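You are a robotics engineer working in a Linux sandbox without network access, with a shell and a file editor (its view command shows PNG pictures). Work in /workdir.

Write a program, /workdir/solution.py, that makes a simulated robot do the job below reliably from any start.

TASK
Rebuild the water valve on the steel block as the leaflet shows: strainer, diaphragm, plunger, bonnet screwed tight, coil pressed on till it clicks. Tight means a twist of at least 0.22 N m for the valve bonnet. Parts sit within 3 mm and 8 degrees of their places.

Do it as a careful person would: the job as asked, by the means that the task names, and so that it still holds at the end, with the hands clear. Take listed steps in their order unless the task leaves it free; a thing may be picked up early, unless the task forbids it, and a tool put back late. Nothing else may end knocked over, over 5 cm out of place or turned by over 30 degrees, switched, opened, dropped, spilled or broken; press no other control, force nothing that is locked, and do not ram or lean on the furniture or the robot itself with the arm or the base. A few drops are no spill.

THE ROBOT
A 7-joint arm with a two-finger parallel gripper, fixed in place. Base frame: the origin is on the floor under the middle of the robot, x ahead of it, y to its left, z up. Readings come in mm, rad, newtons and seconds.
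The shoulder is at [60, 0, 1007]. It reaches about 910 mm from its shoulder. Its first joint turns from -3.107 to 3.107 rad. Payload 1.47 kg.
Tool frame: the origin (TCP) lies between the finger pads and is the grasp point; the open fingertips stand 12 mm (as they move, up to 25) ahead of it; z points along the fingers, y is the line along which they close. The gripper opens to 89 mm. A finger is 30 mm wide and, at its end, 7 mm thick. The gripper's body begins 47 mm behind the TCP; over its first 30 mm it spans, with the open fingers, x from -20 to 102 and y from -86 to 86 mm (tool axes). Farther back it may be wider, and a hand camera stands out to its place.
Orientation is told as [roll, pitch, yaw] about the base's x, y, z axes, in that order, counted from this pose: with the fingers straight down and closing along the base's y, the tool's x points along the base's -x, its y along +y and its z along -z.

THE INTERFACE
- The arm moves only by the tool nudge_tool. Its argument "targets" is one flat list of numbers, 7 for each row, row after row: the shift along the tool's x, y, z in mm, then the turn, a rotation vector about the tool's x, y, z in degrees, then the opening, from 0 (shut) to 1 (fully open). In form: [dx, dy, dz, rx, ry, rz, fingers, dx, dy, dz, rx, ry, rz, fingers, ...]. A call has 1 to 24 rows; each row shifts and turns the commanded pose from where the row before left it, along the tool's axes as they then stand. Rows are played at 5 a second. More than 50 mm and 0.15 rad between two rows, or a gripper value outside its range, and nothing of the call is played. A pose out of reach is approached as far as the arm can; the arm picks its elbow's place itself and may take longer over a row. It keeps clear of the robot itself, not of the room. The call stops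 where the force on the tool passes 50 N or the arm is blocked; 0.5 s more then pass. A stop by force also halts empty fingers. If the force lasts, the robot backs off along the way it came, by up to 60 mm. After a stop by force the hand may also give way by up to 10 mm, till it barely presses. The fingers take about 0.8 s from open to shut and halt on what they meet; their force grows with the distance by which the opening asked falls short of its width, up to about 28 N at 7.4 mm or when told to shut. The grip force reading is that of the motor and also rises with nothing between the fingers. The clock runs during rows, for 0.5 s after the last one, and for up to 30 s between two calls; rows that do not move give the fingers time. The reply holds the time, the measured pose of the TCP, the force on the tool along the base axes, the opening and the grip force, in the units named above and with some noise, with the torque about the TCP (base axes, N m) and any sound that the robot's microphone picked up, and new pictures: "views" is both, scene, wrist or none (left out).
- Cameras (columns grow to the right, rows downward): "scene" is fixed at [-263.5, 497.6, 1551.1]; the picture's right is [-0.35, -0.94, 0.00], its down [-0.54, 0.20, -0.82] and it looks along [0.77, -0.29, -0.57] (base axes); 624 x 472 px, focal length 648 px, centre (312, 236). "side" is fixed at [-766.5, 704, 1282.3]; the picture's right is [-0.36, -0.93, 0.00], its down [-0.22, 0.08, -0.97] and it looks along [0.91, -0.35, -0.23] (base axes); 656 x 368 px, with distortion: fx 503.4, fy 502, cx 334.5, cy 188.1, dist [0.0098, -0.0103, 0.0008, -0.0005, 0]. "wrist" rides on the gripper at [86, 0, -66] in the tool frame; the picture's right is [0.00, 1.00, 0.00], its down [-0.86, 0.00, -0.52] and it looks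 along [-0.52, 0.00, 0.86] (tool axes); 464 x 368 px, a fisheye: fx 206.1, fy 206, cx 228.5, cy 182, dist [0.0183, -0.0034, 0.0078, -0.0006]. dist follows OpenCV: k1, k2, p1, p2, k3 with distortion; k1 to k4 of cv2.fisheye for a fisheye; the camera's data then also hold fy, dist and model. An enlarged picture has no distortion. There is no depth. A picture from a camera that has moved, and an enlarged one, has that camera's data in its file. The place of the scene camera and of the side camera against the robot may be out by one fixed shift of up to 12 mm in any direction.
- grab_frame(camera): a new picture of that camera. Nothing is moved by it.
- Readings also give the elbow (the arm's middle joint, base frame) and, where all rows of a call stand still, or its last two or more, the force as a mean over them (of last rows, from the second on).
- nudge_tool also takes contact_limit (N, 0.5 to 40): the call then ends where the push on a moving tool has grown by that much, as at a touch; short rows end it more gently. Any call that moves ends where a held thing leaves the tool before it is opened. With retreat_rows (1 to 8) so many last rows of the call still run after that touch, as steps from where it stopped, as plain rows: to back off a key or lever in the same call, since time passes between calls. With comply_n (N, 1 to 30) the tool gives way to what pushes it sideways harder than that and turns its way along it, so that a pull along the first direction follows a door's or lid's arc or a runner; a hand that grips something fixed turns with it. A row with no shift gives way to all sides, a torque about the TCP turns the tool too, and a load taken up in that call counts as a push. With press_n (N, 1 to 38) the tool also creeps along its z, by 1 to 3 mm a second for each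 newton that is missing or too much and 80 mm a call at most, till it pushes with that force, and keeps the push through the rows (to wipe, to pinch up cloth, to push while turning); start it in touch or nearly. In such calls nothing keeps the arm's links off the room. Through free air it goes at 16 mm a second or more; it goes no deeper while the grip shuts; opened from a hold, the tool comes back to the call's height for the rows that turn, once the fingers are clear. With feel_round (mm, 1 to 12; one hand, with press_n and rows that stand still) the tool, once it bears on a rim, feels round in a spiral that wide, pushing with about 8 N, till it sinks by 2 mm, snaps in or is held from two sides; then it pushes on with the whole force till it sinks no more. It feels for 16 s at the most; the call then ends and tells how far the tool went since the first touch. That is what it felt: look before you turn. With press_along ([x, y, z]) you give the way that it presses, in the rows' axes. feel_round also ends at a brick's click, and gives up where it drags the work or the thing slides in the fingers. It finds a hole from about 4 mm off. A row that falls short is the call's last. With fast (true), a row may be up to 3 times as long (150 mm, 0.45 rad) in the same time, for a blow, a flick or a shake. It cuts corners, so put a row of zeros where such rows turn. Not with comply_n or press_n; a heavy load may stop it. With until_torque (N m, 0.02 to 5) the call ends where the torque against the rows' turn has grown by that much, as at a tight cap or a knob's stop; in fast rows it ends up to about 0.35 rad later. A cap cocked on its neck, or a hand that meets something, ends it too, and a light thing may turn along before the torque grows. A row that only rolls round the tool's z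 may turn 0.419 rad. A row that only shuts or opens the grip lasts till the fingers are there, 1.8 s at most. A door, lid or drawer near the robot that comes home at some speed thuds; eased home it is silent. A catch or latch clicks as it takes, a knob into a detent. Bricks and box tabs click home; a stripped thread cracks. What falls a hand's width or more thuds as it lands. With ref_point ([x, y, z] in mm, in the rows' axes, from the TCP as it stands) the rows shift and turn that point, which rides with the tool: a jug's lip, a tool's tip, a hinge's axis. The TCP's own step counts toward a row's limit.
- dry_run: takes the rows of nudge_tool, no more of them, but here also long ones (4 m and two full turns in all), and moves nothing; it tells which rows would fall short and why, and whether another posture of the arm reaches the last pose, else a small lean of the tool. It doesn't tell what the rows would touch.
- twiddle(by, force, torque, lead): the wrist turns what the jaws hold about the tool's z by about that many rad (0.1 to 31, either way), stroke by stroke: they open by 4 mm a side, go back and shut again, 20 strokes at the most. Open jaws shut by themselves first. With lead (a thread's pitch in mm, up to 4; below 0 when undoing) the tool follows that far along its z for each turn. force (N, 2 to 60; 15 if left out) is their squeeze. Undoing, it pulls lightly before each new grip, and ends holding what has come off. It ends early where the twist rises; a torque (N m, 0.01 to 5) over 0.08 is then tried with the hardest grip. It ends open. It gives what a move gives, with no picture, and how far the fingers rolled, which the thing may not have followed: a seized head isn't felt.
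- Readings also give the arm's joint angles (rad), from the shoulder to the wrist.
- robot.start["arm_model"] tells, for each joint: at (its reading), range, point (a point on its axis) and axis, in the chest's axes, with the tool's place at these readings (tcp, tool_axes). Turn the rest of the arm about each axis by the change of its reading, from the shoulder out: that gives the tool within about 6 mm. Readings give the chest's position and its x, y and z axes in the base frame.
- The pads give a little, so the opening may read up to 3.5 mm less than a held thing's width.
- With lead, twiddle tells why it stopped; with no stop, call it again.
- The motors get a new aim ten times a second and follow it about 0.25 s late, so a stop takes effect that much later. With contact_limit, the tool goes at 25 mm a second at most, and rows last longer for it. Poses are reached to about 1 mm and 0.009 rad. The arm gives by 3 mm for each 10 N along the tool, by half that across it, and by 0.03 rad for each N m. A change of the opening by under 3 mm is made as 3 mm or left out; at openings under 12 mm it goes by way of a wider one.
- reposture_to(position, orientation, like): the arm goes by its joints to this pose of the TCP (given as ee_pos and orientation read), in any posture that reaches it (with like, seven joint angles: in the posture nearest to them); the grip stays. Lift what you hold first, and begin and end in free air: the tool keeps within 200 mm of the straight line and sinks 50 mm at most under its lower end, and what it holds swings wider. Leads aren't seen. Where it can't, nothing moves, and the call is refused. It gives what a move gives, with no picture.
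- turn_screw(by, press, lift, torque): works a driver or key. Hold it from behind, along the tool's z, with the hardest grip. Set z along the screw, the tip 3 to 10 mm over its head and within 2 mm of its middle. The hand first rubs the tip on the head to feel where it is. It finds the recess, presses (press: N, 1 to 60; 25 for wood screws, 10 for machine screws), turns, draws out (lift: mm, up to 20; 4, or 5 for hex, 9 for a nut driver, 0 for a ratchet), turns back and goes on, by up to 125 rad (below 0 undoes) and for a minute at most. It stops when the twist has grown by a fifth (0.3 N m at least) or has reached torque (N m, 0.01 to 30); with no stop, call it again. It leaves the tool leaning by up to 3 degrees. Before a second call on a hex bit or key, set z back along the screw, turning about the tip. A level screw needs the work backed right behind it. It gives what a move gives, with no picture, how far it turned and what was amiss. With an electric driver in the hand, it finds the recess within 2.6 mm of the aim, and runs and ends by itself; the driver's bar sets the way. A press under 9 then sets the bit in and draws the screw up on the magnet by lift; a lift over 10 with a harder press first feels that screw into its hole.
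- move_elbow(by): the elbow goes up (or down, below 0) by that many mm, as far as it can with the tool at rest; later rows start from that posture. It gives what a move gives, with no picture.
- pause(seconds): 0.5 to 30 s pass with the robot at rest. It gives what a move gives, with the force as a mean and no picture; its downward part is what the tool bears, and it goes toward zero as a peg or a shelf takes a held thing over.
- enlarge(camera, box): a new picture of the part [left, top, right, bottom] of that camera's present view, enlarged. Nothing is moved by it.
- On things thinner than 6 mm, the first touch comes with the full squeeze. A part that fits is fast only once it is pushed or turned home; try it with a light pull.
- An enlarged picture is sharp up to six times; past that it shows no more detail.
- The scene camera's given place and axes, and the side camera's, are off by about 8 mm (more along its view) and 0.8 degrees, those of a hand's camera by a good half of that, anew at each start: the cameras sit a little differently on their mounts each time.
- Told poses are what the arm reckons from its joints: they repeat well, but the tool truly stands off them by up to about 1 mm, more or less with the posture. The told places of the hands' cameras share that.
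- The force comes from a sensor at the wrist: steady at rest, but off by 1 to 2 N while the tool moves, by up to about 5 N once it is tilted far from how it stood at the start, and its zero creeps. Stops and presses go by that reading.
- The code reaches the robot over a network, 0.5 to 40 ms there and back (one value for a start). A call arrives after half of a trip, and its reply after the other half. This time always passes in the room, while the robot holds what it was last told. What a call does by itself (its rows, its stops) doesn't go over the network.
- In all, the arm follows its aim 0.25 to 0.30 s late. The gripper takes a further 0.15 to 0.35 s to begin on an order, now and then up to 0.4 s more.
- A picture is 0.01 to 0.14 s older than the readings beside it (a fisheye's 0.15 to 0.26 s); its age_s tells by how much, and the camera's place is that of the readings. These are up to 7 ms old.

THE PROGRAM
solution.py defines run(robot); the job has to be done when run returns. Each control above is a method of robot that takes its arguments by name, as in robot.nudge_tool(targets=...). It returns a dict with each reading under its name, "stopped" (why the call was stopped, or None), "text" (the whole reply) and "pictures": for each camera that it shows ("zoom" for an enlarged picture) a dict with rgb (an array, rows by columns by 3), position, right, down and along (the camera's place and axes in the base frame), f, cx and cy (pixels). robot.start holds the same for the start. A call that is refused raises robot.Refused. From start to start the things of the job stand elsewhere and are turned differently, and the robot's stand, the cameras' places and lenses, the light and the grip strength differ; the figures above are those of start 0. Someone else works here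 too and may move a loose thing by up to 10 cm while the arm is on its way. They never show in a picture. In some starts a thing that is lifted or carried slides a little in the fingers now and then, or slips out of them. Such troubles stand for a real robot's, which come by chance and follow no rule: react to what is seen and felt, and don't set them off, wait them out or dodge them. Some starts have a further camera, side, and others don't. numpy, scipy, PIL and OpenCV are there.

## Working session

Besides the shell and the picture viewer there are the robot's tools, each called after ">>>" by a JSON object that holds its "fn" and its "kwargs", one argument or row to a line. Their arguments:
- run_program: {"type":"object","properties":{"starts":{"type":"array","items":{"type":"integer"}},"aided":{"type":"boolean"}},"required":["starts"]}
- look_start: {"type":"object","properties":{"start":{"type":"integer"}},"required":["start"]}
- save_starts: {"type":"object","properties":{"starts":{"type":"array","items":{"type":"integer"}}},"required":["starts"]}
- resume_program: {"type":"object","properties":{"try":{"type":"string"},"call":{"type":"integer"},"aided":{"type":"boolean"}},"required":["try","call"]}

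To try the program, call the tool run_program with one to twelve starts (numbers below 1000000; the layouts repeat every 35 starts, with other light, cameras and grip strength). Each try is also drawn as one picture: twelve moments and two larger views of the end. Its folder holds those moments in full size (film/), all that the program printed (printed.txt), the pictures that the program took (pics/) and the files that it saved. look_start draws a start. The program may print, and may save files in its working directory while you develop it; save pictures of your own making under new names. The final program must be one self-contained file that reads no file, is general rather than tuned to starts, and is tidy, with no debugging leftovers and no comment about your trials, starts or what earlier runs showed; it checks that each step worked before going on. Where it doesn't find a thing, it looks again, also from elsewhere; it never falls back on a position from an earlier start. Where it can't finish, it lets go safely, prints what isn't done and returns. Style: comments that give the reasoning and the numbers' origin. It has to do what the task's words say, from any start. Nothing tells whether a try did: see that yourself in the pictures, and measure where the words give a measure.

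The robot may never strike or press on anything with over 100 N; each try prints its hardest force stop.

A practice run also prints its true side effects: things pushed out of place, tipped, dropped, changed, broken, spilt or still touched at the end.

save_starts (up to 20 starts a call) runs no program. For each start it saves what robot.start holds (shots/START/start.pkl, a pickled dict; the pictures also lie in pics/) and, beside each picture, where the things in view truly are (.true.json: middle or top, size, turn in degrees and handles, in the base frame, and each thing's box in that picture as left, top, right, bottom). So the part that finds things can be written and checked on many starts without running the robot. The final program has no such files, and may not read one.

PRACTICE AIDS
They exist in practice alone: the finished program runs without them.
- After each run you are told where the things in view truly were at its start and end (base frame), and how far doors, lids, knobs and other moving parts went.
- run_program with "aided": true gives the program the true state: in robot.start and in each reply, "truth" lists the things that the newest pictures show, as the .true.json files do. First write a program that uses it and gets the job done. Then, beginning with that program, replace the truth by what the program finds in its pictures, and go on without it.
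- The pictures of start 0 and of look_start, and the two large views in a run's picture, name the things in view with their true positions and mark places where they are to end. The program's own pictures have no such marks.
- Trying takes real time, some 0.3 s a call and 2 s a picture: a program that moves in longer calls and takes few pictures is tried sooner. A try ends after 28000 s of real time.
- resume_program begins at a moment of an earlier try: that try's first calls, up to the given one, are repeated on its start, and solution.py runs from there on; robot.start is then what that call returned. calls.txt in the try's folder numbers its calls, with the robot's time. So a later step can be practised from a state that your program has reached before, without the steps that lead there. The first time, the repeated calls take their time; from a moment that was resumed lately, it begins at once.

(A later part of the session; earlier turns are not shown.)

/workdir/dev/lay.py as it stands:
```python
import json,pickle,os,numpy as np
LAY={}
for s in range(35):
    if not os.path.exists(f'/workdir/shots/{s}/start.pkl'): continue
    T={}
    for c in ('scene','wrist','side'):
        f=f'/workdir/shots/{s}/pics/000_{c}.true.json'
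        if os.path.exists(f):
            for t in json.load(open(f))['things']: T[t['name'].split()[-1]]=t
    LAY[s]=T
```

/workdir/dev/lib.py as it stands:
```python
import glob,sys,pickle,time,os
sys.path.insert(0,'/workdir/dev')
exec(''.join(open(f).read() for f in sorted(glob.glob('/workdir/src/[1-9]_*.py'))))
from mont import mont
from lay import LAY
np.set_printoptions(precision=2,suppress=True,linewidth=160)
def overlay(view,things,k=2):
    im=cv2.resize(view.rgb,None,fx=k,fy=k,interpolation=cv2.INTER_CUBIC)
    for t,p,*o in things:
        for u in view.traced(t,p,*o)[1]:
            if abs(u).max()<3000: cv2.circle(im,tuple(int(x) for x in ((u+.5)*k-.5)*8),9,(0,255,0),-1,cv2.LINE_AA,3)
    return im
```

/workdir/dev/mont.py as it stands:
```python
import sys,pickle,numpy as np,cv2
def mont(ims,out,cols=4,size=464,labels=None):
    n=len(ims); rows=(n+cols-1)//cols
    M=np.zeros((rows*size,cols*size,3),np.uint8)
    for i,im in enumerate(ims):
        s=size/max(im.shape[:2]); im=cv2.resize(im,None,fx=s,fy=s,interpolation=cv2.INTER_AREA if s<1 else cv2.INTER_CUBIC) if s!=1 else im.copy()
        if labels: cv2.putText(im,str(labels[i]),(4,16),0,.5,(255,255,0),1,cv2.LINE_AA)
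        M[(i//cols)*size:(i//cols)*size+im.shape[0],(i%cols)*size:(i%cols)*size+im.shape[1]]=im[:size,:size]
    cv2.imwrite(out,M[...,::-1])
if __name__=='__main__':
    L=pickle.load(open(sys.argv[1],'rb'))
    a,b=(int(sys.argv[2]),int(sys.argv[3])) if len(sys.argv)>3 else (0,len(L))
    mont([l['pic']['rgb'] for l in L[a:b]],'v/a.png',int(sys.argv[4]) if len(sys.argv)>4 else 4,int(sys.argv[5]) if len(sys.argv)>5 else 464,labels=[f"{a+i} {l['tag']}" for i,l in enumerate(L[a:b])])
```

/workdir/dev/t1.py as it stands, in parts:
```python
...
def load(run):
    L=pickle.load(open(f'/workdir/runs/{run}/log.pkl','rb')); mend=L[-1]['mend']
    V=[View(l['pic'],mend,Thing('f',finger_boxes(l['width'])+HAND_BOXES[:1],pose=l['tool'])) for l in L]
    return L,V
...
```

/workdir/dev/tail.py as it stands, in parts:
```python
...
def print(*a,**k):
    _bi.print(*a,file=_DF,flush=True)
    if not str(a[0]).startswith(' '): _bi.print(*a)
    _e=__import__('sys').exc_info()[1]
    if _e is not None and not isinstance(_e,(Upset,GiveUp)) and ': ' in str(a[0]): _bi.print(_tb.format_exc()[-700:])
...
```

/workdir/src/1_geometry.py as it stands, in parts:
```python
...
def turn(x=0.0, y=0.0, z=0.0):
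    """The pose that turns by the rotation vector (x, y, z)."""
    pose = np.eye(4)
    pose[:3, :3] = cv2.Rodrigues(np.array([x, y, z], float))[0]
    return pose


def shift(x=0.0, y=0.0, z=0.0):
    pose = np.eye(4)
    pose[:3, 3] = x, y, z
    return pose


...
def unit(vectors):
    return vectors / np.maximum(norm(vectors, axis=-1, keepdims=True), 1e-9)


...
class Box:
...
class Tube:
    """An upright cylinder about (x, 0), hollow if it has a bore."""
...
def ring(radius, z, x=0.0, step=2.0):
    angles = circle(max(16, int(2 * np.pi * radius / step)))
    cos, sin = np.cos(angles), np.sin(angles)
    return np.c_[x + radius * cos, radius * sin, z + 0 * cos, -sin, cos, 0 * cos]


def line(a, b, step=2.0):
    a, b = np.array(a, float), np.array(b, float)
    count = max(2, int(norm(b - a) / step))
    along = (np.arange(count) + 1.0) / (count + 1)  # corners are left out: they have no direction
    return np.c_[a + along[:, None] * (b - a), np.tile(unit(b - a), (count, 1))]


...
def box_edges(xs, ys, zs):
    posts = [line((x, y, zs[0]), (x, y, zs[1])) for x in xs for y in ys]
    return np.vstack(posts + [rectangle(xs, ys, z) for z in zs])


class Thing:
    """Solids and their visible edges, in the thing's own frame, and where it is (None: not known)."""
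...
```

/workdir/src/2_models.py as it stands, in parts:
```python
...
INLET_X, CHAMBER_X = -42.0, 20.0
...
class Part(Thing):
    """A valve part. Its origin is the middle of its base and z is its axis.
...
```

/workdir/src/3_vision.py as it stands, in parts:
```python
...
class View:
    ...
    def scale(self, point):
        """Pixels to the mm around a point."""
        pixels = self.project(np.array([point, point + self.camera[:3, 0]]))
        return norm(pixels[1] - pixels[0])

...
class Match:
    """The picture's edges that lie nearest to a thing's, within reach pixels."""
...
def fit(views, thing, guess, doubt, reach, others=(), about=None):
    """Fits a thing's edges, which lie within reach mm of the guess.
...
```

```bash
cd /workdir && cat src/8_*.py; cat dev/tail.py dev/tail2.py dev/hook_topple.py
```

```text
# ---------------------------------------------------------------- the job

TIGHT_AT, PITCH = 43.7, 2.3  # the bonnet's base over the table when it is home, and its thread
TWIST = 0.3  # N m: a third more than the 0.22 asked; the pads slip at about twice this
RIBS = 20
STRIDE = 0.13  # rad a row, of the 0.15 allowed
CLICKED_AT = 66.5  # the coil's base once its clip has taken
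# How far a tab or terminal may be turned, of the task's 8 degrees. Later steps and measuring each add about 1.
TURN_AT_FIRST, TURN_AT_LAST = 4 * DEG, 7 * DEG
ATTEMPTS = 10


class Job(Hands):
    def insert(self, part):
        """Lowers the held part into its seat, by sight and then by feel, and lets go."""
        arm = self.arm
        rise = part.mouth + HOVER - part.seat[2, 3]

        def pose_at(height, spin):
            return self.body.pose @ part.seat @ shift(z=height) @ turn(z=spin) @ inv(self.in_hand)

        def off_seat():
            return inv(self.body.pose @ part.seat) @ arm.tool @ self.in_hand

        def line_up():
            for spin in self.placings(part, self.in_hand):
                if self.travel(pose_at(rise, spin)):
                    return spin
            raise Upset(f"there is no clear way to the valve with the {part.name}")

        self.see_in_hand()
        spin = line_up()
        # The seats forgive about 1 mm. A part that catches although it seems in line is tried a little
        # to each side: first along the tool's x, in which the camera is least sure.
        for offset in (0, 0), (0, 0), (1.3, 0), (-1.3, 0), (0, 1.1), (0, -1.1):
            for _ in range(3):
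                self.see_in_hand()
                self.track_body()
                off = off_seat()
                if norm(off[:2, 3]) < 3 and tilt_of(off) < 2 * DEG and off[2, 3] > rise - HOVER + 3:
                    break
                spin = line_up()
            if self.clearance([pose_at(0, spin)], arm.width)[0] < 0:
                raise Upset(f"the {part.name} has slid too far in the fingers")
            aside = shift(*arm.tool[:2, :2] @ offset)
            arm.feel(*[aside @ arm.corrected(pose_at(height, spin)) for height in (rise - HOVER + 2, -3)], force=4)
            if off_seat()[2, 3] < (part.rim - part.seat[2, 3]) / 2:
                return self.let_go()
            self.lift()
        raise Upset(f"the {part.name} does not go in")

    def install(self, part):
        """Fetches a part, puts it in and makes sure that it is there."""
        if part in self.fitted:
            return
        if not (self.near_valve(part) and self.seated(part, part.seat, TURN_AT_FIRST)):
            if part.pose is None or not self.near_valve(part):
                self.survey(part)
            self.fetch(part)
            self.arm.heard = ""
            self.insert(part)
            if not self.seated(part, part.seat, TURN_AT_FIRST):
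                raise Upset(f"the {part.name} does not sit right")
        self.fitted.append(part)
        self.lost_at = None

    def near_valve(self, part):
        place = self.lost_at if part.pose is None else part.middle()
        return place is not None and norm((place - (self.body.pose @ part.seat)[:3, 3])[:2]) < 25

    def arc(self, bonnet):
        """The longest run of grips round the bonnet, clockwise, that are in reach and clear all the way down."""
        best, opening = [], bonnet.grip[0] + 14
        outward = heading(bonnet.pose[:3, 3] - self.arm.joints.shoulder) - heading(self.body.pose[:3, 0])
        for lean in LEANS:
            grips = []
            for roll in np.arange(-2.6, 2.61, STRIDE):
                grip = top_grip(bonnet, outward - np.pi - roll, lean)
                ends = [self.body.pose @ shift(CHAMBER_X, 0, z) @ grip for z in (TIGHT_AT, bonnet.seat[2, 3] + 14)]
                clear = self.clearance(ends, opening, bonnet).min() > 4
                grips = grips + [grip] if clear and all(self.reachable(pose) for pose in ends) else []
                best = grips if len(grips) > len(best) else best
            if len(best) > 15:
                break
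        if len(best) < 5:
            raise Upset("there is no room to turn the bonnet")
        return best

    def read_bonnet(self, bonnet):
        """The bonnet's height in the body's frame, and the turn of its ribs within their spacing."""
        self.track_body()
        view = self.arm.zoom(bonnet.middle(), bonnet.size + 6)
        axis = self.body.pose @ shift(CHAMBER_X)
        guesses = [axis @ shift(z=bonnet.pose[2, 3] - self.table + dz) for dz in (0, -1.5, 1.5)]
        tries = [fit([view], bonnet, guess, [.15, .15, 2, .004, .004, 0], 1.5) for guess in guesses]
        pose, share = max(tries, key=lambda entry: entry[1])
        if share < SEEN:
            if bonnet.pose[2, 3] > self.table + bonnet.seat[2, 3] - 1:  # the thread has not taken: put it on anew
                self.fitted.remove(bonnet)
            raise Upset("the bonnet does not sit square on the valve")
        bonnet.pose = pose
        angles = heading(carry(inv(axis), view.eye)) + np.linspace(-1, 1, 120) * 2 * np.pi / RIBS * 2
        wall = np.array([np.c_[23 * np.cos(angles), 23 * np.sin(angles), z + 0 * angles] for z in range(5, 16, 2)])
        pixels = view.project(carry(bonnet.pose, wall)).astype(np.float32)
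        shade = cv2.remap(view.rgb.mean(2).astype(np.float32), pixels, None, cv2.INTER_LINEAR).mean(0)
        ribs = np.angle(np.sum(np.gradient(shade) * np.hanning(len(shade)) * np.exp(1j * RIBS * angles))) / RIBS
        return bonnet.pose[2, 3] - self.table, ribs

    def bears_twist(self, bonnet, zero):
        """Winds the wrist up a degree at a time till the twist stands above TWIST for two readings at rest."""
        axis, borne = bonnet.pose[:3, 3], 0
        for _ in range(9):
            self.arm.play([shift(*axis) @ turn(z=0 if borne else -DEG) @ shift(*-axis) @ self.arm.aim])
            borne = borne + 1 if self.arm.torque[2] - zero > TWIST else 0
            if borne == 2:
                return True
        return False

    def screw_down(self, bonnet):
        """Turns the bonnet home stroke by stroke.

        Ribs snatching at the pads also make the torque jump, so one reading proves nothing. It is
        tight once it is down and, in a fresh grip, bears the twist at rest while its ribs stay put.
        """
        self.install(bonnet)
        arm, width, grips = self.arm, bonnet.grip[0], self.arc(bonnet)

        def pose_at(angle, height):
            return self.body.pose @ shift(CHAMBER_X, 0, height) @ turn(z=-angle) @ grips[0]

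        arm.set_opening(width + 14)
        if not self.travel(self.drawn_in(self.standing_off(bonnet, pose_at(0, bonnet.pose[2, 3] - self.table)))):
            raise Upset("there is no clear way to the bonnet")
        height, _ = self.read_bonnet(bonnet)
        if arm.feel(*[arm.corrected(pose_at(0, height + z)) for z in (14, 0)], force=5, step=3):
            raise Upset("the fingers met something beside the bonnet")
        arm.move([arm.aim])
        height, ribs = self.read_bonnet(bonnet)
        for _ in range(30):
            # Briskly down to 0.7 mm short of home, as the height is good to half that; then slowly.
            room, free = STRIDE * (len(grips) - 1), (height - TIGHT_AT - 0.7) / PITCH * 2 * np.pi
            brisk = free > 0.4
            angles = np.arange(0, min(room, free), STRIDE) if brisk else np.arange(0, min(room, 2.5), 0.04)
            heights, zero = height - PITCH * angles / (2 * np.pi), arm.torque[2]
            # Till the thread has taken, it is pressed on lightly: 1 mm of the arm's give is 2 to 3 N.
            press = 1.0 if height > bonnet.seat[2, 3] - 1 else 0.0
            poses = [arm.corrected(pose_at(angle, z - press)) for angle, z in zip(angles, heights)]
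            self.shut_on(bonnet, width)
            stopped = arm.play(poses[1:], until_torque=2 * TWIST if brisk else TWIST)
            bore_it = stopped and height < TIGHT_AT + 1.5 and self.bears_twist(bonnet, zero)
            done = np.argmin([norm(rotvec(inv(pose) @ arm.tool)) for pose in poses])
            arm.set_opening(width + 14)
            bonnet.pose = shift(z=heights[done] - height) @ bonnet.pose
            back = np.linspace(angles[done], 0, int(angles[done] / STRIDE) + 2)
            arm.move([arm.corrected(pose_at(angle, heights[done])) for angle in back])
            before, (height, ribs) = ribs, self.read_bonnet(bonnet)
            # Within one rib's spacing, the ribs tell how far it went.
            stood = angles[done] < 15 * DEG and abs(wrap(ribs - before, 2 * np.pi / RIBS)) < 3 * DEG
            if bore_it and stood and height < TIGHT_AT + 1:
                return arm.back_off(stand_off(bonnet, inv(grips[0])))
        raise Upset("the bonnet does not come tight")

    def press_home(self, coil):
        """Presses on the coil's top, a fingertip each side of the bonnet's tube, till its clip takes.

        The grip alone would slide at 16 N, and the clip needs about 20.
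        """
        arm, opening = self.arm, 18.5
        arm.set_opening(opening)
        top = self.body.pose @ coil.seat @ shift(z=coil.height)
        # Leaning, the fingertips bear with their lower edge, so that edge goes over the middle.
        poses = [top @ turn(z=spin) @ pose_of((0, 0, 0), FINGERS_DOWN) @ turn(y=lean)
                 @ shift(PAD_HALF * np.sign(lean), 0, -fingertip(opening)) for lean in LEANS for spin in circle(12)]
        poses.sort(key=lambda pose: 10 * tilt_of(pose @ turn(y=np.pi)) + norm(rotvec(inv(arm.aim) @ pose)))
        pose = next((p for p in poses if self.reachable(p) and self.travel(shift(z=14) @ p)), None)
        if pose is None:
            raise Upset("there is no clear way to the top of the coil")
        before = self.body.pose
        self.track_body()
        pose = arm.corrected(self.body.pose @ inv(before) @ pose)
        touched = arm.feel(shift(z=8) @ pose, shift(z=-6) @ pose, force=4)
        if not touched or arm.tool[2, 3] > pose[2, 3] + 2.5:
            raise Upset("the fingers did not land on the coil")
        for force in 26, 36:
            if "snap" not in arm.heard and "click" not in arm.heard:
                arm.feel(shift(z=-23) @ arm.aim, force=force, step=1)
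        arm.move(between(arm.aim, shift(z=25) @ pose, 8))
        if "snap" not in arm.heard and "click" not in arm.heard:
            raise Upset("the coil has not clicked")

    def check_result(self):
        """A last look at the two parts that still show."""
        strainer, coil = self.parts[0], self.parts[-1]
        self.install(strainer)
        if not self.seated(strainer, strainer.seat, TURN_AT_LAST):
            self.fitted.remove(strainer)
            raise Upset("the strainer does not sit right")
        known = coil.pose
        if not self.seated(coil, shift(CHAMBER_X, 0, CLICKED_AT), TURN_AT_LAST):
            coil.pose = known
            raise Upset("the coil does not sit right")

    def stand_clear(self):
        self.arm.set_opening(self.arm.width + 14)
        self.arm.back_off(50)
        self.arm.raise_elbow()

    def recover(self):
        """Ends with the hand empty and clear, and with the valve's place known."""
        if self.held:
            self.arm.play([self.arm.aim] * 6)  # fingers that have lost their hold need time to shut
            if not self.holding():
                self.let_go_by_feel()
        if self.held:
            self.lift()
        else:
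            self.stand_clear()
        if self.valve_lost:
            self.refind_body()
        if self.held:
            with suppress(Upset):  # unseen, it still goes down by feel
                self.see_in_hand()
            self.put_down(self.upright_holds(), self.free_spots(self.taken_from))

    def rebuild(self):
        bonnet, coil = self.parts[3:]
        self.to_do = [("find the valve and the parts", self.get_bearings)]
        self.to_do += [(f"fit the {part.name}", partial(self.install, part)) for part in self.parts[:4]]
        self.to_do += [("screw the bonnet tight", partial(self.screw_down, bonnet)),
                       ("fit the coil", partial(self.install, coil)),
                       ("press the coil home", partial(self.press_home, coil)),
                       ("check the result", self.check_result),
                       ("take the hand away", self.stand_clear)]
        while self.to_do:
            name, step = self.to_do[0]
            for attempt in range(ATTEMPTS):
                try:
                    if attempt:
                        self.recover()
                    step()
                    break
                except GiveUp:
                    raise
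                except Exception as trouble:  # an upset, a refused call or a fit with no solution: look afresh
                    print(f"{name}: {trouble}")
            else:
                raise GiveUp(f"{ATTEMPTS} attempts to {name} failed")
            self.to_do.pop(0)

    def let_go_safely(self):
        """Sets down what is held, if need be on whatever lies below, and stands clear."""
        self.valve_lost = False
        with suppress(Exception):
            return self.recover()
        with suppress(Exception):
            if self.held:
                self.let_go_by_feel()
            self.stand_clear()


def run(robot):
    job = Job(robot)
    try:
        job.rebuild()
        print("The valve is rebuilt.")
    except GiveUp as reason:
        job.let_go_safely()
        print(f"Stopped: {reason}. Not done: {', '.join(name for name, _ in job.to_do)}.")

# ================= debugging tail (never part of the final program)
import pickle as _pk, time as _tm, traceback as _tb
np.set_printoptions(precision=2,suppress=True,linewidth=170)
import builtins as _bi
_DF=open('dbg.txt','w') if __name__!='solution' or not __import__('os').path.exists('src') else None
def print(*a,**k):
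    _bi.print(*a,file=_DF,flush=True)
    if not str(a[0]).startswith(' '): _bi.print(*a)
    _e=__import__('sys').exc_info()[1]
    if _e is not None and not isinstance(_e,(Upset,GiveUp)) and ': ' in str(a[0]): _bi.print(_tb.format_exc()[-700:])
_LOG=[]; _T={}; _t0=_tm.time()
def _truth(r):
    for t in r.get('truth') or []: _T[t['name'].split()[-1]]=t
_last=['']
class _Spy:
    def __init__(s,r): s._r=r; s.start=r.start; s.Refused=r.Refused; s.t=0; _truth(r.start)
    def __getattr__(s,n):
        f=getattr(s._r,n)
        def g(**k):
            r=f(**k); _old=dict(_T); _truth(r); s.t=r.get('t',s.t)
            for _n,_t in _T.items():
                _o=_old.get(_n); _h=_J.held.name if _J.held else ''
                if _o and _n!=_h and _n!=_last[0] and norm(np.subtract(_o['centre'],_t['centre']))>4: print(f'MOVED [{s.t:.0f}] {_n} {_o["centre"]} -> {_t["centre"]} t{_t.get("tilt")} tcp {r.get("ee_pos")}')
            if r.get('truth'): _last[0]=_J.held.name if _J.held else ''
            if r.get('stopped'): print(f'      [{s.t:.0f}] {n} stopped: {r["stopped"][:70]} F={r.get("wrist_force")} T={r.get("ft_torque")}')
            if r.get('heard'): print(f'      [{s.t:.0f}] HEARD {r["heard"]}')
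            for kk in r:
                if 'short' in kk: print('      ',kk,r[kk])
            return r
        return g
_view=Arm.view
def _v(self,pic):
    v=_view(self,pic); v.idx=len(_LOG)
    _LOG.append(dict(pic=pic,tool=self.tool.copy(),width=self.width,mend=self.mend.copy(),truth=dict(_T),q=self.angles.copy(),tag='',fits=[])); return v
Arm.view=_v
_fit=fit
def fit(views,thing,guess,doubt,reach,others=(),about=None):
    pose,share=_fit(views,thing,guess,doubt,reach,others,about)
    i=getattr(views[-1],'idx',None)
    if i is not None: _LOG[i]['fits'].append(dict(name=thing.name,guess=guess,pose=pose,share=share,doubt=doubt,reach=reach,about=about,others=[(o.name,o.pose.copy()) for o in others]))
    return pose,share
_move=Arm.move
def _m(self,poses):
    q=self.angles
    for p in poses:
        s=self.joints.solve(q,p); q=q if s is None else s[0]
    _move(self,poses); gap=inv(poses[-1])@self.tool
    if abs(q-self.angles).max()>.25 or norm(gap[:3,3])>1.5 or norm(rotvec(gap))>.012: print('      move: gap',gap[:3,3],rotvec(gap)/DEG,'q',self.angles,'dq',self.angles-q)
Arm.move=_m
def _wrapm(cls,name,fmt=None):
    f=getattr(cls,name)
    def g(self,*a,**k):
        t=_tm.process_time(); r=f(self,*a,**k)
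        print(f'  [{self.robot.t:.0f}s pic {len(_LOG)} cpu {_tm.process_time()-t:.1f}] {name}',*[x.name for x in a if hasattr(x,'name')],fmt(self,r,*a) if fmt else '')
        return r
    setattr(cls,name,g)
def _ps(p): return 'None' if p is None else f'{p[:3,3]} y{heading(p[:3,0])/DEG:.1f} t{tilt_of(p)/DEG:.1f}'
def _tr(n):
    t=_T.get(n); return '' if not t else f'TRUE {t["centre"]} y{t.get("yaw")} t{t.get("tilt")}'
_wrapm(Bench,'locate_board',lambda s,r:_ps(s.board.pose)+_tr('board'))
_wrapm(Bench,'map_obstacles',lambda s,r,*a:(f'{_ps(s.leaflet.pose@shift((s.leaflet.solids[0].low[0]+s.leaflet.solids[0].high[0])/2))} w{(s.leaflet.solids[0].high-s.leaflet.solids[0].low)[0]:.0f}' if s.leaflet else 'NO LEAFLET')+f' clutter {0 if s.clutter is None else s.clutter.n} '+_tr('leaflet'))
_wrapm(Bench,'find_body',lambda s,r,*a:_ps(r)+_tr('body'))
_wrapm(Bench,'calibrate',lambda s,r:_ps(s.body.pose)+f' mend {s.arm.mend[:3,3]} {rotvec(s.arm.mend)/DEG}')
def _tp(part,pose):
    t=_T.get(part.name)
    if pose is None: return 'None '+_tr(part.name)
    if not t: return _ps(pose)
    c=carry(pose,np.array([0,3. if part.name=='coil' else 0,dict(strainer=13.3,diaphragm=10,plunger=14,bonnet=28,coil=14)[part.name]]))
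    return f'err {c-t["centre"]} y{heading(pose[:3,0])/DEG:.1f}/{t["yaw"]} t{tilt_of(pose)/DEG:.1f}/{t["tilt"]}'
_wrapm(Finder,'measure',lambda s,r,p,*a:f'{r[1]:.2f} '+_tp(p,r[0]))
_wrapm(Finder,'hunt',lambda s,r,p,*a:_tp(p,r))
_wrapm(Finder,'survey')
_cs=Finder.check_stance
def _c(self,part,views,poses):
    try: _cs(self,part,views,poses)
    finally:
        f=_LOG[views[-1].idx]['fits'][-1]; print(f'    stance {part.name} {f["share"]:.2f} rise {part.middle(f["pose"])[2]-part.middle(poses[-1])[2]:.1f} lean {norm(f["pose"][:3,2]-poses[-1][:3,2])/DEG:.1f}',_tp(part,f['pose']))
Finder.check_stance=_c
_wrapm(Finder,'track_body',lambda s,r,*a:f'{_LOG[-1]["fits"][-1]["share"]:.2f} '+_ps(s.body.pose))
_wrapm(Finder,'see_in_hand',lambda s,r:f'{[round(float(f["share"]),2) for f in _LOG[-1]["fits"]]} w{s.arm.width} in_hand {s.in_hand[:3,3]} sl{np.arctan2(s.in_hand[0,2],-s.in_hand[2,2])/DEG:.1f} seat {(inv(s.body.pose@s.held.seat)@s.held.pose)[:3,3]} '+_tp(s.held,s.held.pose)+f' TH{carry(inv(s.arm.tool),np.array(_T[s.held.name]["centre"]))}')
_wrapm(Finder,'seated',lambda s,r,p,seat,*a:f'{r} {[round(float(f["share"]),2) for f in _LOG[-1]["fits"]]} '+('' if p.pose is None else _ps(inv(s.body.pose@seat)@p.pose))+' '+_tp(p,p.pose))
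_wrapm(Hands,'take',lambda s,r,*a:f'w{s.arm.width} tilt {norm(split(s.arm.tool)[1])/DEG:.0f} q7 {s.arm.angles[6]:.2f}')
_wrapm(Hands,'fetch'); _wrapm(Hands,'make_room'); _wrapm(Hands,'put_down',lambda s,r,*a:f'tilt {norm(split(s.arm.tool)[1])/DEG:.0f}')
_wrapm(Job,'insert',lambda s,r,*a:f'tilt {norm(split(s.arm.tool)[1])/DEG:.0f} q7 {s.arm.angles[6]:.2f}')
_wrapm(Job,'arc',lambda s,r,*a:len(r)); _wrapm(Job,'read_bonnet',lambda s,r,b:f'z {r[0]:.2f} ribs {r[1]/DEG:.1f} sh {max(f["share"] for f in _LOG[-1]["fits"]):.2f} '+_tr('bonnet')+f' body y{_T.get("body",{}).get("yaw")}')
_wrapm(Job,'press_home'); _wrapm(Job,'recover')
_init=Job.__init__
def _i(self,robot):
    global _J
    _J=self; _init(self,robot)
Job.__init__=_i
_run=run
def run(robot):
    robot=_Spy(robot)
    try: _run(robot)
    except Exception: _tb.print_exc(file=__import__('sys').stdout)
    finally:
        for l in _LOG: l['table']=_J.table; l['board']=_J.board.pose; l['body']=_J.body.pose; l['leaflet']=_J.leaflet and (_J.leaflet.pose,_J.leaflet.solids[0].low,_J.leaflet.solids[0].high)
        _pk.dump(_LOG,open('log.pkl','wb')); print('real',_tm.time()-_t0,'robot',robot.t)
_bt=Job.bears_twist
def _b(self,b,z):
    r=_bt(self,b,z); print('      bears',r,self.arm.torque,z); return r
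Job.bears_twist=_b

_inst=Job.install; _once=set()
def _lay(self,part,shots=False):
    self.survey(part)
    grips=[(p,w) for p,w in self.top_grips(part) if part.name!='diaphragm' or (inv(p)@part.pose)[0,2]<-.35]
    if self.grab(part,grips):
        self.see_in_hand()
        self.handy=lambda p:False; g=self.ground; self.ground=lambda p:g(p)+12
        try: self.put_down([pose_of((0,0,0),FINGERS_DOWN)@turn(y=a*DEG) for a in (62,56,50)],self.free_spots())
        finally: del self.handy,self.ground
        self.stand_clear(); at=part.middle(); self.arm.zoom(at,60)
        c=np.array(_T[part.name]['centre'],float); print('TOPPLED',part.name,_tr(part.name),'pic',len(_LOG))
        for roll,lean,aside in ((0,30,1),(0,30,-1),(2,30,1),(-2,30,-1),(2.4,35,-2.5),(-2.4,35,2.5),(0,0,0))*shots:
            if self.travel(self.viewpoint(c,125,roll,lean*DEG,aside)): self.arm.zoom(c,part.size+8)
        print('    shots till',len(_LOG))
        part.pose=None; self.lost_at=at
def _topple(self,part):
    if part.name in _TOPPLE and part.name not in _once:
        _once.add(part.name); _lay(self,part)
    _inst(self,part)
Job.install=_topple
_TOPPLE='diaphragm','plunger','coil'
```

```bash
cd /workdir/dev && cat t1.py show.py t33.py ed.py; ls ../runs | tail -30; grep -n "coil" ../runs/030_start41/dbg.txt | head -60
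```

```text
exec(open('/workdir/dev/lib.py').read())
def load(run):
    L=pickle.load(open(f'/workdir/runs/{run}/log.pkl','rb')); mend=L[-1]['mend']
    V=[View(l['pic'],mend,Thing('f',finger_boxes(l['width'])+HAND_BOXES[:1],pose=l['tool'])) for l in L]
    return L,V
if __name__=='__main__':
  ims=[]
  for run in sys.argv[1:]:
    L,V=load(run)
    for a,b in ((0,1),(2,3)):
        P=stereo_points(V[a],V[b]); im=cv2.resize(V[a].rgb,None,fx=2,fy=2)
        for p,u in zip(P,V[a].project(P)):
            cv2.circle(im,tuple(int(x) for x in u*2),2,(255,0,0) if p[2]>770 else (0,255,0) if p[2]>730 else (0,0,255),-1)
        ims.append(im)
  mont(ims,'/workdir/v/a.png',2,800)
from t1 import *
# show.py run i j ... : pictures with their best fit drawn
L,V=load(sys.argv[1]); ims=[];lab=[]
P={p.name:p for p in valve_parts()}; P['valve body']=valve_body()
idx=[]
for a in sys.argv[2:]:
    idx+=list(range(int(a.split('-')[0]),int(a.split('-')[-1])+1))
for i in idx:
    l=L[i]; v=V[i]; F=l['fits'] or (L[i+2]['fits'] if i+2<len(L) and len(L[i+2]['fits'])==3 else [])
    th=[]
    if F:
        f=max(F,key=lambda f:f['share']); oth=[]
        for n,p in f['others']:
            if n in P: o=__import__('copy').copy(P[n]); o.pose=p; oth.append(o)
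        t=P[f['name']]; t.squeeze=l['width']/16 if f['name']=='diaphragm' and l['width']<15 else 1
        th=[(t,f['pose'],oth)]
    ims.append(overlay(v,th)); lab.append(f"{i} "+(f"{f['name']} {f['share']:.2f}" if F else ''))
n=len(ims); c=2 if n<=4 else 3 if n<=6 else 4 if n<=12 else 6
mont(ims,'/workdir/v/a.png',c,1800//c if c>2 else 700,lab)
from t1 import *
L,V=load('031_start9'); P=valve_parts(); pl=P[2]; ims=[]; lab=[]
def lying(part,c,bearing,tip=90,spin=0): return shift(*c[:2],758)@part.resting(turn(z=bearing)@turn(y=tip*DEG)@turn(z=spin))
c=L[30]['truth']['plunger']['centre']
best=max((fit([V[32]],pl,lying(pl,c,b*DEG),[.5,3,3,.15,.04,.3],2.5,(),level_frame(lying(pl,c,b*DEG))) for b in range(0,360,10)),key=lambda e:e[1])
print(best[1],pl.middle(best[0]),heading(best[0][:3,2])/DEG); g=best[0]
for i in 28,29,30,31,32,82:
    p,s=fit([V[i]],pl,g,[.5,3,3,.15,.04,.3],1.5,(),level_frame(g)); ims.append(overlay(V[i],[(pl,p)])); lab.append(f'{i} {s:.2f}')
    print(i,s,pl.middle(p),heading(p[:3,2])/DEG)
for i in 33,42,62,75:
    p,s=fit([V[i]],pl,g,[.5,3,3,.15,.04,.3],2.5,(),level_frame(g)); u=V[i].project(pl.middle(g)).astype(int); im=overlay(V[i],[],6)
    ims.append(im[max(0,u[1]*6-230):u[1]*6+230,max(0,u[0]*6-230):u[0]*6+230]); lab.append(f'{i} {s:.2f}')
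    r=search(V[i],pl,pl.stances(90),[np.r_[c[:2],758]+(5,-7,0)],17.5,2.5); print(i,s,V[i].scale(g[:3,3]),r[0][0],pl.middle(r[0][1]),heading(r[0][1][:3,2])/DEG,search(V[i],pl,[shift(*-g[:3,3])@g],[g[:3,3]],2.5,2.5)[0][0])
mont(ims,'/workdir/v/a.png',4,460,lab)
def sub(f,a,b,c=1):
    f='/workdir/src/'+f; s=open(f).read(); assert s.count(a)>=1,(f,a); open(f,'w').write(s.replace(a,b,c))
def block(f,a,b,new):
    f='/workdir/src/'+f; s=open(f).read(); i=s.index(a); j=s.index(b,i) if b else len(s); open(f,'w').write(s[:i]+new+s[j:])
027_start26
027_start27
027_start28
027_start29
027_start30
027_start31
028_start35
028_start36
028_start37
028_start38
028_start40
028_start41
028_start42
028_start43
028_start44
028_start45
028_start54
028_start67
029_start38
029_start40
029_start41
029_start69
030_start103
030_start30
030_start38
030_start41
030_start44
030_start69
031_start7
031_start9
6:  [47s pic 13 cpu 0.3] measure coil 0.82 err [-0.28  0.36 -0.1 ] y-54.3/-55.0 t0.6/0
7:  [47s pic 13 cpu 0.7] hunt coil err [-0.28  0.36 -0.1 ] y-54.3/-55.0 t0.6/0
21:MOVED [70] coil [436.0, 96.0, 772.0] -> [431.0, 95.0, 772.0] t0 tcp [560.4, 161.2, 843.4]
29:  [88s pic 26 cpu 0.3] measure coil 0.82 err [-0.52  0.42  0.02] y-53.0/-54.0 t0.6/0
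42:  [114s pic 37 cpu 0.4] measure coil 0.88 err [ 0.57  0.72 -0.62] y-53.4/-54.0 t0.4/0
80:  [196s pic 67 cpu 0.4] measure coil 0.86 err [-0.07  0.38 -0.75] y-53.1/-54.0 t0.4/0
180:  [566s pic 140 cpu 0.1] survey coil 
182:  [573s pic 141 cpu 0.3] measure coil 0.79 err [-0.81  0.2  -0.78] y-52.7/-54.0 t1.1/0
183:  [582s pic 143 cpu 0.4] measure coil 0.80 err [-0.93 -0.44 -1.44] y-54.0/-54.0 t0.5/0
184:    stance coil 0.85 rise 0.6 lean 0.4 err [-0.72  0.24 -0.85] y-53.0/-54.0 t0.3/0
185:  [588s pic 143 cpu 0.9] take coil w31.6 tilt 9 q7 -0.53
186:  [588s pic 143 cpu 1.2] fetch coil 
190:fit the coil: the move was stopped (stopped in row 6: the held thing left the tool; the commanded pose is now the measured one)
192:  [599s pic 146 cpu 0.4] measure coil 0.78 err [ 0.41  1.32 -0.4 ] y86.7/-92.0 t0.9/180
193:  [599s pic 146 cpu 0.9] hunt coil err [ 0.41  1.32 -0.4 ] y86.7/-92.0 t0.9/180
194:  [599s pic 146 cpu 1.0] survey coil 
195:  [608s pic 147 cpu 0.4] measure coil 0.87 err [ 0.22  0.32 -0.61] y87.5/-92.0 t0.1/180
196:  [616s pic 149 cpu 0.4] measure coil 0.59 err [ 0.45  0.36 -0.89] y87.4/-92.0 t0.2/180
197:    stance coil 0.77 rise 0.3 lean 0.0 err [ 0.23  0.35 -0.62] y87.5/-92.0 t0.2/180
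198:  [622s pic 149 cpu 1.0] take coil w32.0 tilt 0 q7 -2.70
199:  [622s pic 149 cpu 1.3] fetch coil 
203:  [645s pic 152 cpu 1.0] insert coil tilt 0 q7 1.93
206:  [648s pic 156 cpu 0.7] seated coil True [0.76, 0.77, 0.58, 0.76] [-0.07 -0.16 -0.72] y0.2 t0.3 err [-0.12  0.21 -0.11] y167.0/-14.0 t0.3/180
210:press the coil home: the coil has not clicked
216:press the coil home: the coil has not clicked
222:press the coil home: the coil has not clicked
229:press the coil home: the move was stopped (stopped in row 2: the held thing left the tool; the commanded pose is now the measured one)
235:press the coil home: the coil has not clicked
241:press the coil home: the coil has not clicked
246:press the coil home: the coil has not clicked
251:press the coil home: the move was stopped (stopped in row 19: the force on the tool passed its limit at 50 N (the readings are from after the stop); the commanded pose is now the measured one)
257:press the coil home: the coil has not clicked
263:press the coil home: the move was stopped (stopped in row 17: the force on the tool passed its limit at 50 N (the readings are from after the stop); the commanded pose is now the measured one)
265:Stopped: 10 attempts to press the coil home failed. Not done: press the coil home, check the result, take the hand away.
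```

```bash
cd /workdir/dev && cat lib.py | head -60; cat > t34.py <<'E'
from t1 import *
L,V=load('030_start41'); ims=[];lab=[]
for i in 139,140,142,145,146,148,149,154,155:
    ims.append(V[i].rgb); lab.append(str(i))
mont(ims,'/workdir/v/a.png',3,600,lab)
E
python3 t34.py
```

```text
import glob,sys,pickle,time,os
sys.path.insert(0,'/workdir/dev')
exec(''.join(open(f).read() for f in sorted(glob.glob('/workdir/src/[1-9]_*.py'))))
from mont import mont
from lay import LAY
np.set_printoptions(precision=2,suppress=True,linewidth=160)
def overlay(view,things,k=2):
    im=cv2.resize(view.rgb,None,fx=k,fy=k,interpolation=cv2.INTER_CUBIC)
    for t,p,*o in things:
        for u in view.traced(t,p,*o)[1]:
            if abs(u).max()<3000: cv2.circle(im,tuple(int(x) for x in ((u+.5)*k-.5)*8),9,(0,255,0),-1,cv2.LINE_AA,3)
    return im
```

View /workdir/v/a.png

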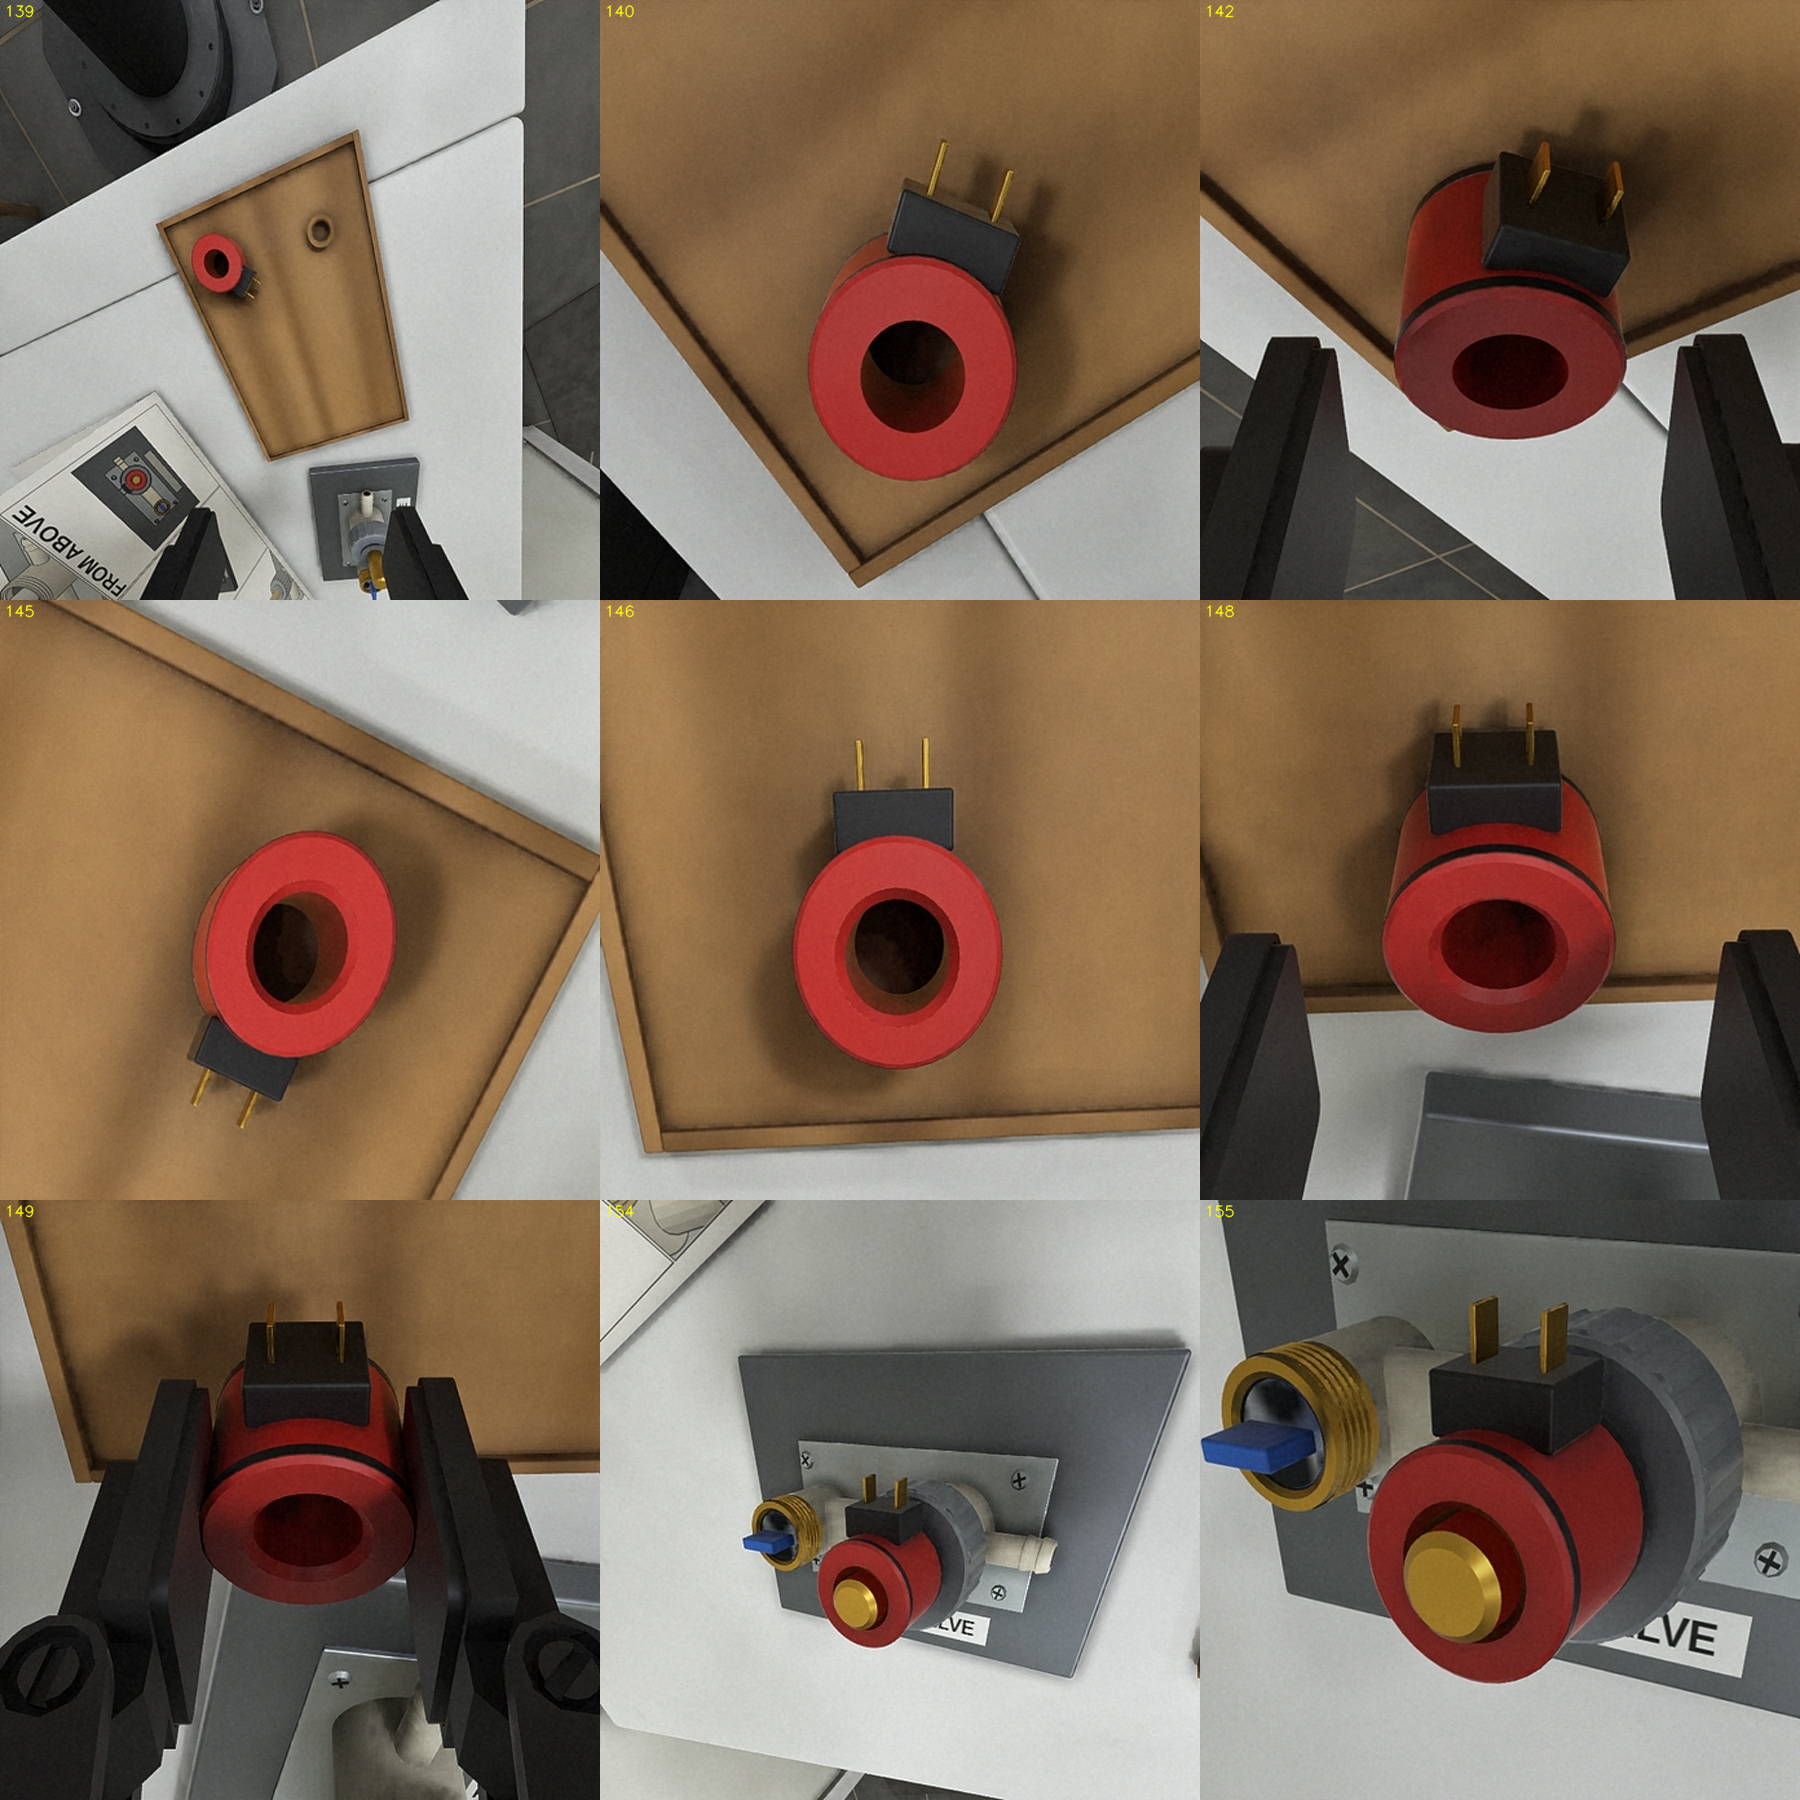

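```bash
cd /workdir/dev && cat > t35.py <<'E'
from t1 import *
import copy
def coil_model(ch=True):
    terminal = (-8.9, 8.9), (13, 21.9), (8.1, 23.8)
    pins = [line((x, 22, 18.4), (x, 28, 18.4), 1.5) for x in (-5.4, -4.6, 4.6, 5.4)]
    return Part(
        "coil", [Tube(16, (2, 27.2), 8), Tube(16, (0.8, 2.6), 10), Box(*terminal)],
        [ring(16, z) for z in (0.85,2.85, 25.15, 27.15)] + [ring(8, 28), ring(8, 2), ring(10,0)], [(16, 1, 27)],
        seat=(CHAMBER_X, 0, 67.8), mouth=100, rim=75, grip=(32, 9, 0), waists=[(32, 1, 27)],
        tips=(90, 180), rights=28, colour="red", key=[box_edges(*terminal), *pins], repeat=2 * np.pi)
if __name__=='__main__':
  c=coil_model(); FL=shift(z=28)@turn(y=np.pi)
  ims=[];lab=[]
  for run in '030_start41','030_start38','030_start44','030_start69','030_start103','030_start30':
    L,V=load(run)
    for i,l in enumerate(L):
        F=[f for f in l['fits'] if f['name']=='coil']
        if not F or V[i].scale(F[-1]['pose'][:3,3])<3 or l['width']<33 and l['width']>30: continue
        f=F[-1]; 
        if f['share']<.5: continue
        out=[]
        for g in f['pose'],f['pose']@FL:
            p,s=fit([V[i]],c,g,[3,3,.3,.015,.015,.1],1.0,())
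            m=Match(V[i],c,p,max(1.5,.3*V[i].scale(p[:3,3])))
            mk=Match(V[i],c.key,p,max(1.5,.3*V[i].scale(p[:3,3])),[Thing('c',c.solids,pose=p)])
            out.append((s,len(m.points)/len(m.sought),len(m.points)-.5*(len(m.sought)-len(m.points)),len(mk.points)/len(mk.sought)))
            if run=='030_start41' and i in (140,142,146,148): ims.append(overlay(V[i],[(c,p)])); lab.append(f'{i} {s:.2f}')
        ang=np.degrees(np.arccos(unit(V[i].eye-f['pose'][:3,3])[2]))
        print(run,i,l['truth']['coil']['tilt'],f'old {f["share"]:.2f} ang {ang:.0f}',np.array(out[0]),np.array(out[1]))
  mont(ims,'/workdir/v/a.png',4,480,lab)
E
python3 t35.py
```

```text
030_start41 12 0 old 0.82 ang 13 [  0.82   0.93 201.5    0.83] [  0.71   0.8  179.5    0.74]
030_start41 25 0 old 0.82 ang 12 [  0.81   0.92 201.5    0.83] [  0.7    0.78 176.     0.73]
030_start41 36 0 old 0.88 ang 40 [  0.76   0.87 181.5    0.72] [  0.5    0.61 107.5    0.42]
030_start41 66 0 old 0.86 ang 35 [  0.8    0.88 180.5    0.66] [  0.49   0.61 103.5    0.35]
030_start41 140 0 old 0.79 ang 12 [  0.82   0.93 203.5    0.86] [  0.72   0.82 186.5    0.89]
030_start41 142 0 old 0.85 ang 42 [  0.74   0.87 168.     0.69] [ 0.53  0.58 90.    0.32]
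030_start41 145 180 old 0.78 ang 9 [  0.79   0.96 213.     0.86] [  0.74   0.89 217.5    0.85]
030_start41 146 180 old 0.87 ang 4 [  0.79   0.96 153.5    0.86] [  0.74   0.83 149.     0.86]
030_start41 148 180 old 0.77 ang 33 [  0.59   0.77 138.5    0.53] [  0.72   0.86 193.5    0.86]
030_start41 155 180 old 0.76 ang 31 [  0.55   0.66 104.     0.28] [  0.66   0.73 144.     0.6 ]
030_start38 12 0 old 0.76 ang 14 [  0.81   0.92 204.     0.77] [  0.62   0.77 176.     0.71]
030_start38 25 0 old 0.93 ang 53 [  0.9    0.96 230.     0.99] [  0.53   0.64 120.5    0.54]
030_start38 140 0 old 0.78 ang 16 [  0.81   0.93 200.     0.82] [  0.5    0.77 170.5    0.83]
030_start38 142 0 old 0.85 ang 43 [  0.73   0.91 181.     0.75] [ 0.49  0.57 85.5   0.25]
030_start38 160 0 old 0.82 ang 7 [  0.81   0.9  177.5    0.68] [  0.72   0.79 165.5    0.78]
030_start38 162 0 old 0.87 ang 35 [  0.78   0.93 190.     0.82] [ 0.52  0.61 99.5   0.38]
030_start38 171 0 old 0.79 ang 24 [  0.83   0.95 203.     1.  ] [  0.66   0.77 159.5    0.45]
030_start38 180 0 old 0.92 ang 22 [  0.74   0.88 177.5    0.91] [  0.58   0.67 129.     0.65]
030_start44 12 0 old 0.86 ang 21 [  0.89   0.96 215.5    0.86] [  0.55   0.68 132.5    0.32]
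030_start44 20 0 old 0.85 ang 37 [  0.81   0.93 125.     0.72] [ 0.55  0.71 88.5   0.35]
030_start44 111 0 old 0.89 ang 6 [  0.91   0.96 200.     0.86] [  0.81   0.86 190.5    0.95]
030_start44 113 0 old 0.89 ang 33 [  0.8    0.91 187.5    0.8 ] [  0.49   0.66 119.5    0.56]
030_start44 120 0 old 0.94 ang 36 [  0.83   0.95 203.5    0.98] [  0.53   0.69 134.     0.52]
030_start44 124 0 old 0.92 ang 34 [  0.83   0.94 199.     0.94] [  0.55   0.72 144.5    0.56]
030_start44 125 0 old 0.89 ang 6 [  0.85   0.93 189.5    0.86] [  0.75   0.81 174.     0.93]
030_start44 127 0 old 0.92 ang 33 [  0.83   0.93 192.5    0.93] [  0.56   0.69 131.5    0.51]
030_start44 134 0 old 0.93 ang 38 [  0.84   0.94 204.5    0.97] [  0.58   0.71 143.     0.54]
030_start44 144 0 old 0.90 ang 36 [  0.8    0.92 190.5    0.95] [  0.55   0.7  134.5    0.47]
030_start69 12 0 old 0.90 ang 10 [  0.89   0.97 220.     0.88] [  0.75   0.8  180.     0.49]
030_start69 120 0 old 0.75 ang 14 [  0.82   0.94 199.     0.84] [  0.66   0.82 184.5    0.8 ]
030_start69 122 0 old 0.93 ang 42 [  0.82   0.96 203.5    0.9 ] [  0.51   0.67 124.5    0.56]
030_start69 125 0 old 0.87 ang 11 [  0.86   0.96 210.5    0.86] [  0.73   0.81 184.     0.77]
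030_start69 126 0 old 0.83 ang 13 [  0.84   0.94 200.     0.84] [  0.61   0.81 178.5    0.76]
030_start69 128 0 old 0.90 ang 41 [  0.81   0.93 193.     0.82] [  0.5    0.66 119.5    0.51]
030_start69 135 0 old 0.95 ang 23 [  0.83   0.93 196.     0.92] [  0.58   0.7  134.     0.24]
030_start69 144 0 old 0.92 ang 24 [  0.72   0.86 170.5    0.85] [  0.49   0.65 117.     0.49]
030_start103 21 0 old 0.90 ang 13 [  0.91   0.98 219.5    0.97] [  0.7    0.8  173.5    0.42]
030_start103 92 0 old 0.86 ang 15 [  0.89   0.96 206.5    0.81] [  0.64   0.76 151.     0.44]
030_start103 95 0 old 0.93 ang 13 [  0.91   0.96 211.     0.89] [  0.75   0.81 183.5    0.86]
030_start103 142 0 old 0.81 ang 7 [  0.88   0.95 186.5    0.88] [  0.72   0.84 178.5    0.85]
030_start103 144 0 old 0.69 ang 36 [  0.86   0.95 203.     0.89] [  0.46   0.68 130.     0.63]
030_start103 151 0 old 0.89 ang 30 [  0.79   0.88 171.     0.72] [  0.55   0.64 110.5    0.32]
030_start103 155 0 old 0.90 ang 35 [  0.77   0.86 166.     0.76] [  0.55   0.64 107.5    0.35]
030_start103 156 0 old 0.91 ang 6 [  0.85   0.91 181.     0.86] [  0.75   0.83 178.     0.95]
030_start103 158 0 old 0.87 ang 35 [  0.73   0.88 178.5    0.81] [  0.54   0.67 125.5    0.51]
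030_start103 165 1 old 0.91 ang 32 [  0.77   0.86 166.     0.71] [  0.54   0.66 118.5    0.41]
030_start103 174 0 old 0.88 ang 34 [  0.71   0.83 156.5    0.71] [  0.54   0.61 101.     0.34]
030_start30 12 0 old 0.87 ang 9 [  0.86   0.96 216.     0.82] [  0.76   0.79 174.5    0.38]
030_start30 104 0 old 0.85 ang 3 [  0.88   0.95 159.     0.89] [  0.69   0.76 133.     0.67]
030_start30 106 0 old 0.90 ang 32 [  0.8    0.92 187.5    0.81] [  0.48   0.65 117.     0.54]
030_start30 113 0 old 0.75 ang 25 [  0.87   0.95 194.5    0.84] [  0.65   0.73 137.     0.32]
030_start30 117 0 old 0.93 ang 23 [  0.76   0.9  188.5    0.91] [  0.53   0.67 129.5    0.62]
030_start30 118 0 old 0.83 ang 31 [  0.77   0.91 182.5    0.88] [  0.5    0.67 121.5    0.54]
030_start30 125 0 old 0.81 ang 25 [  0.84   0.95 197.5    0.97] [  0.63   0.72 137.5    0.26]
030_start30 134 0 old 0.93 ang 23 [  0.77   0.89 180.     0.9 ] [  0.53   0.71 138.     0.63]
```

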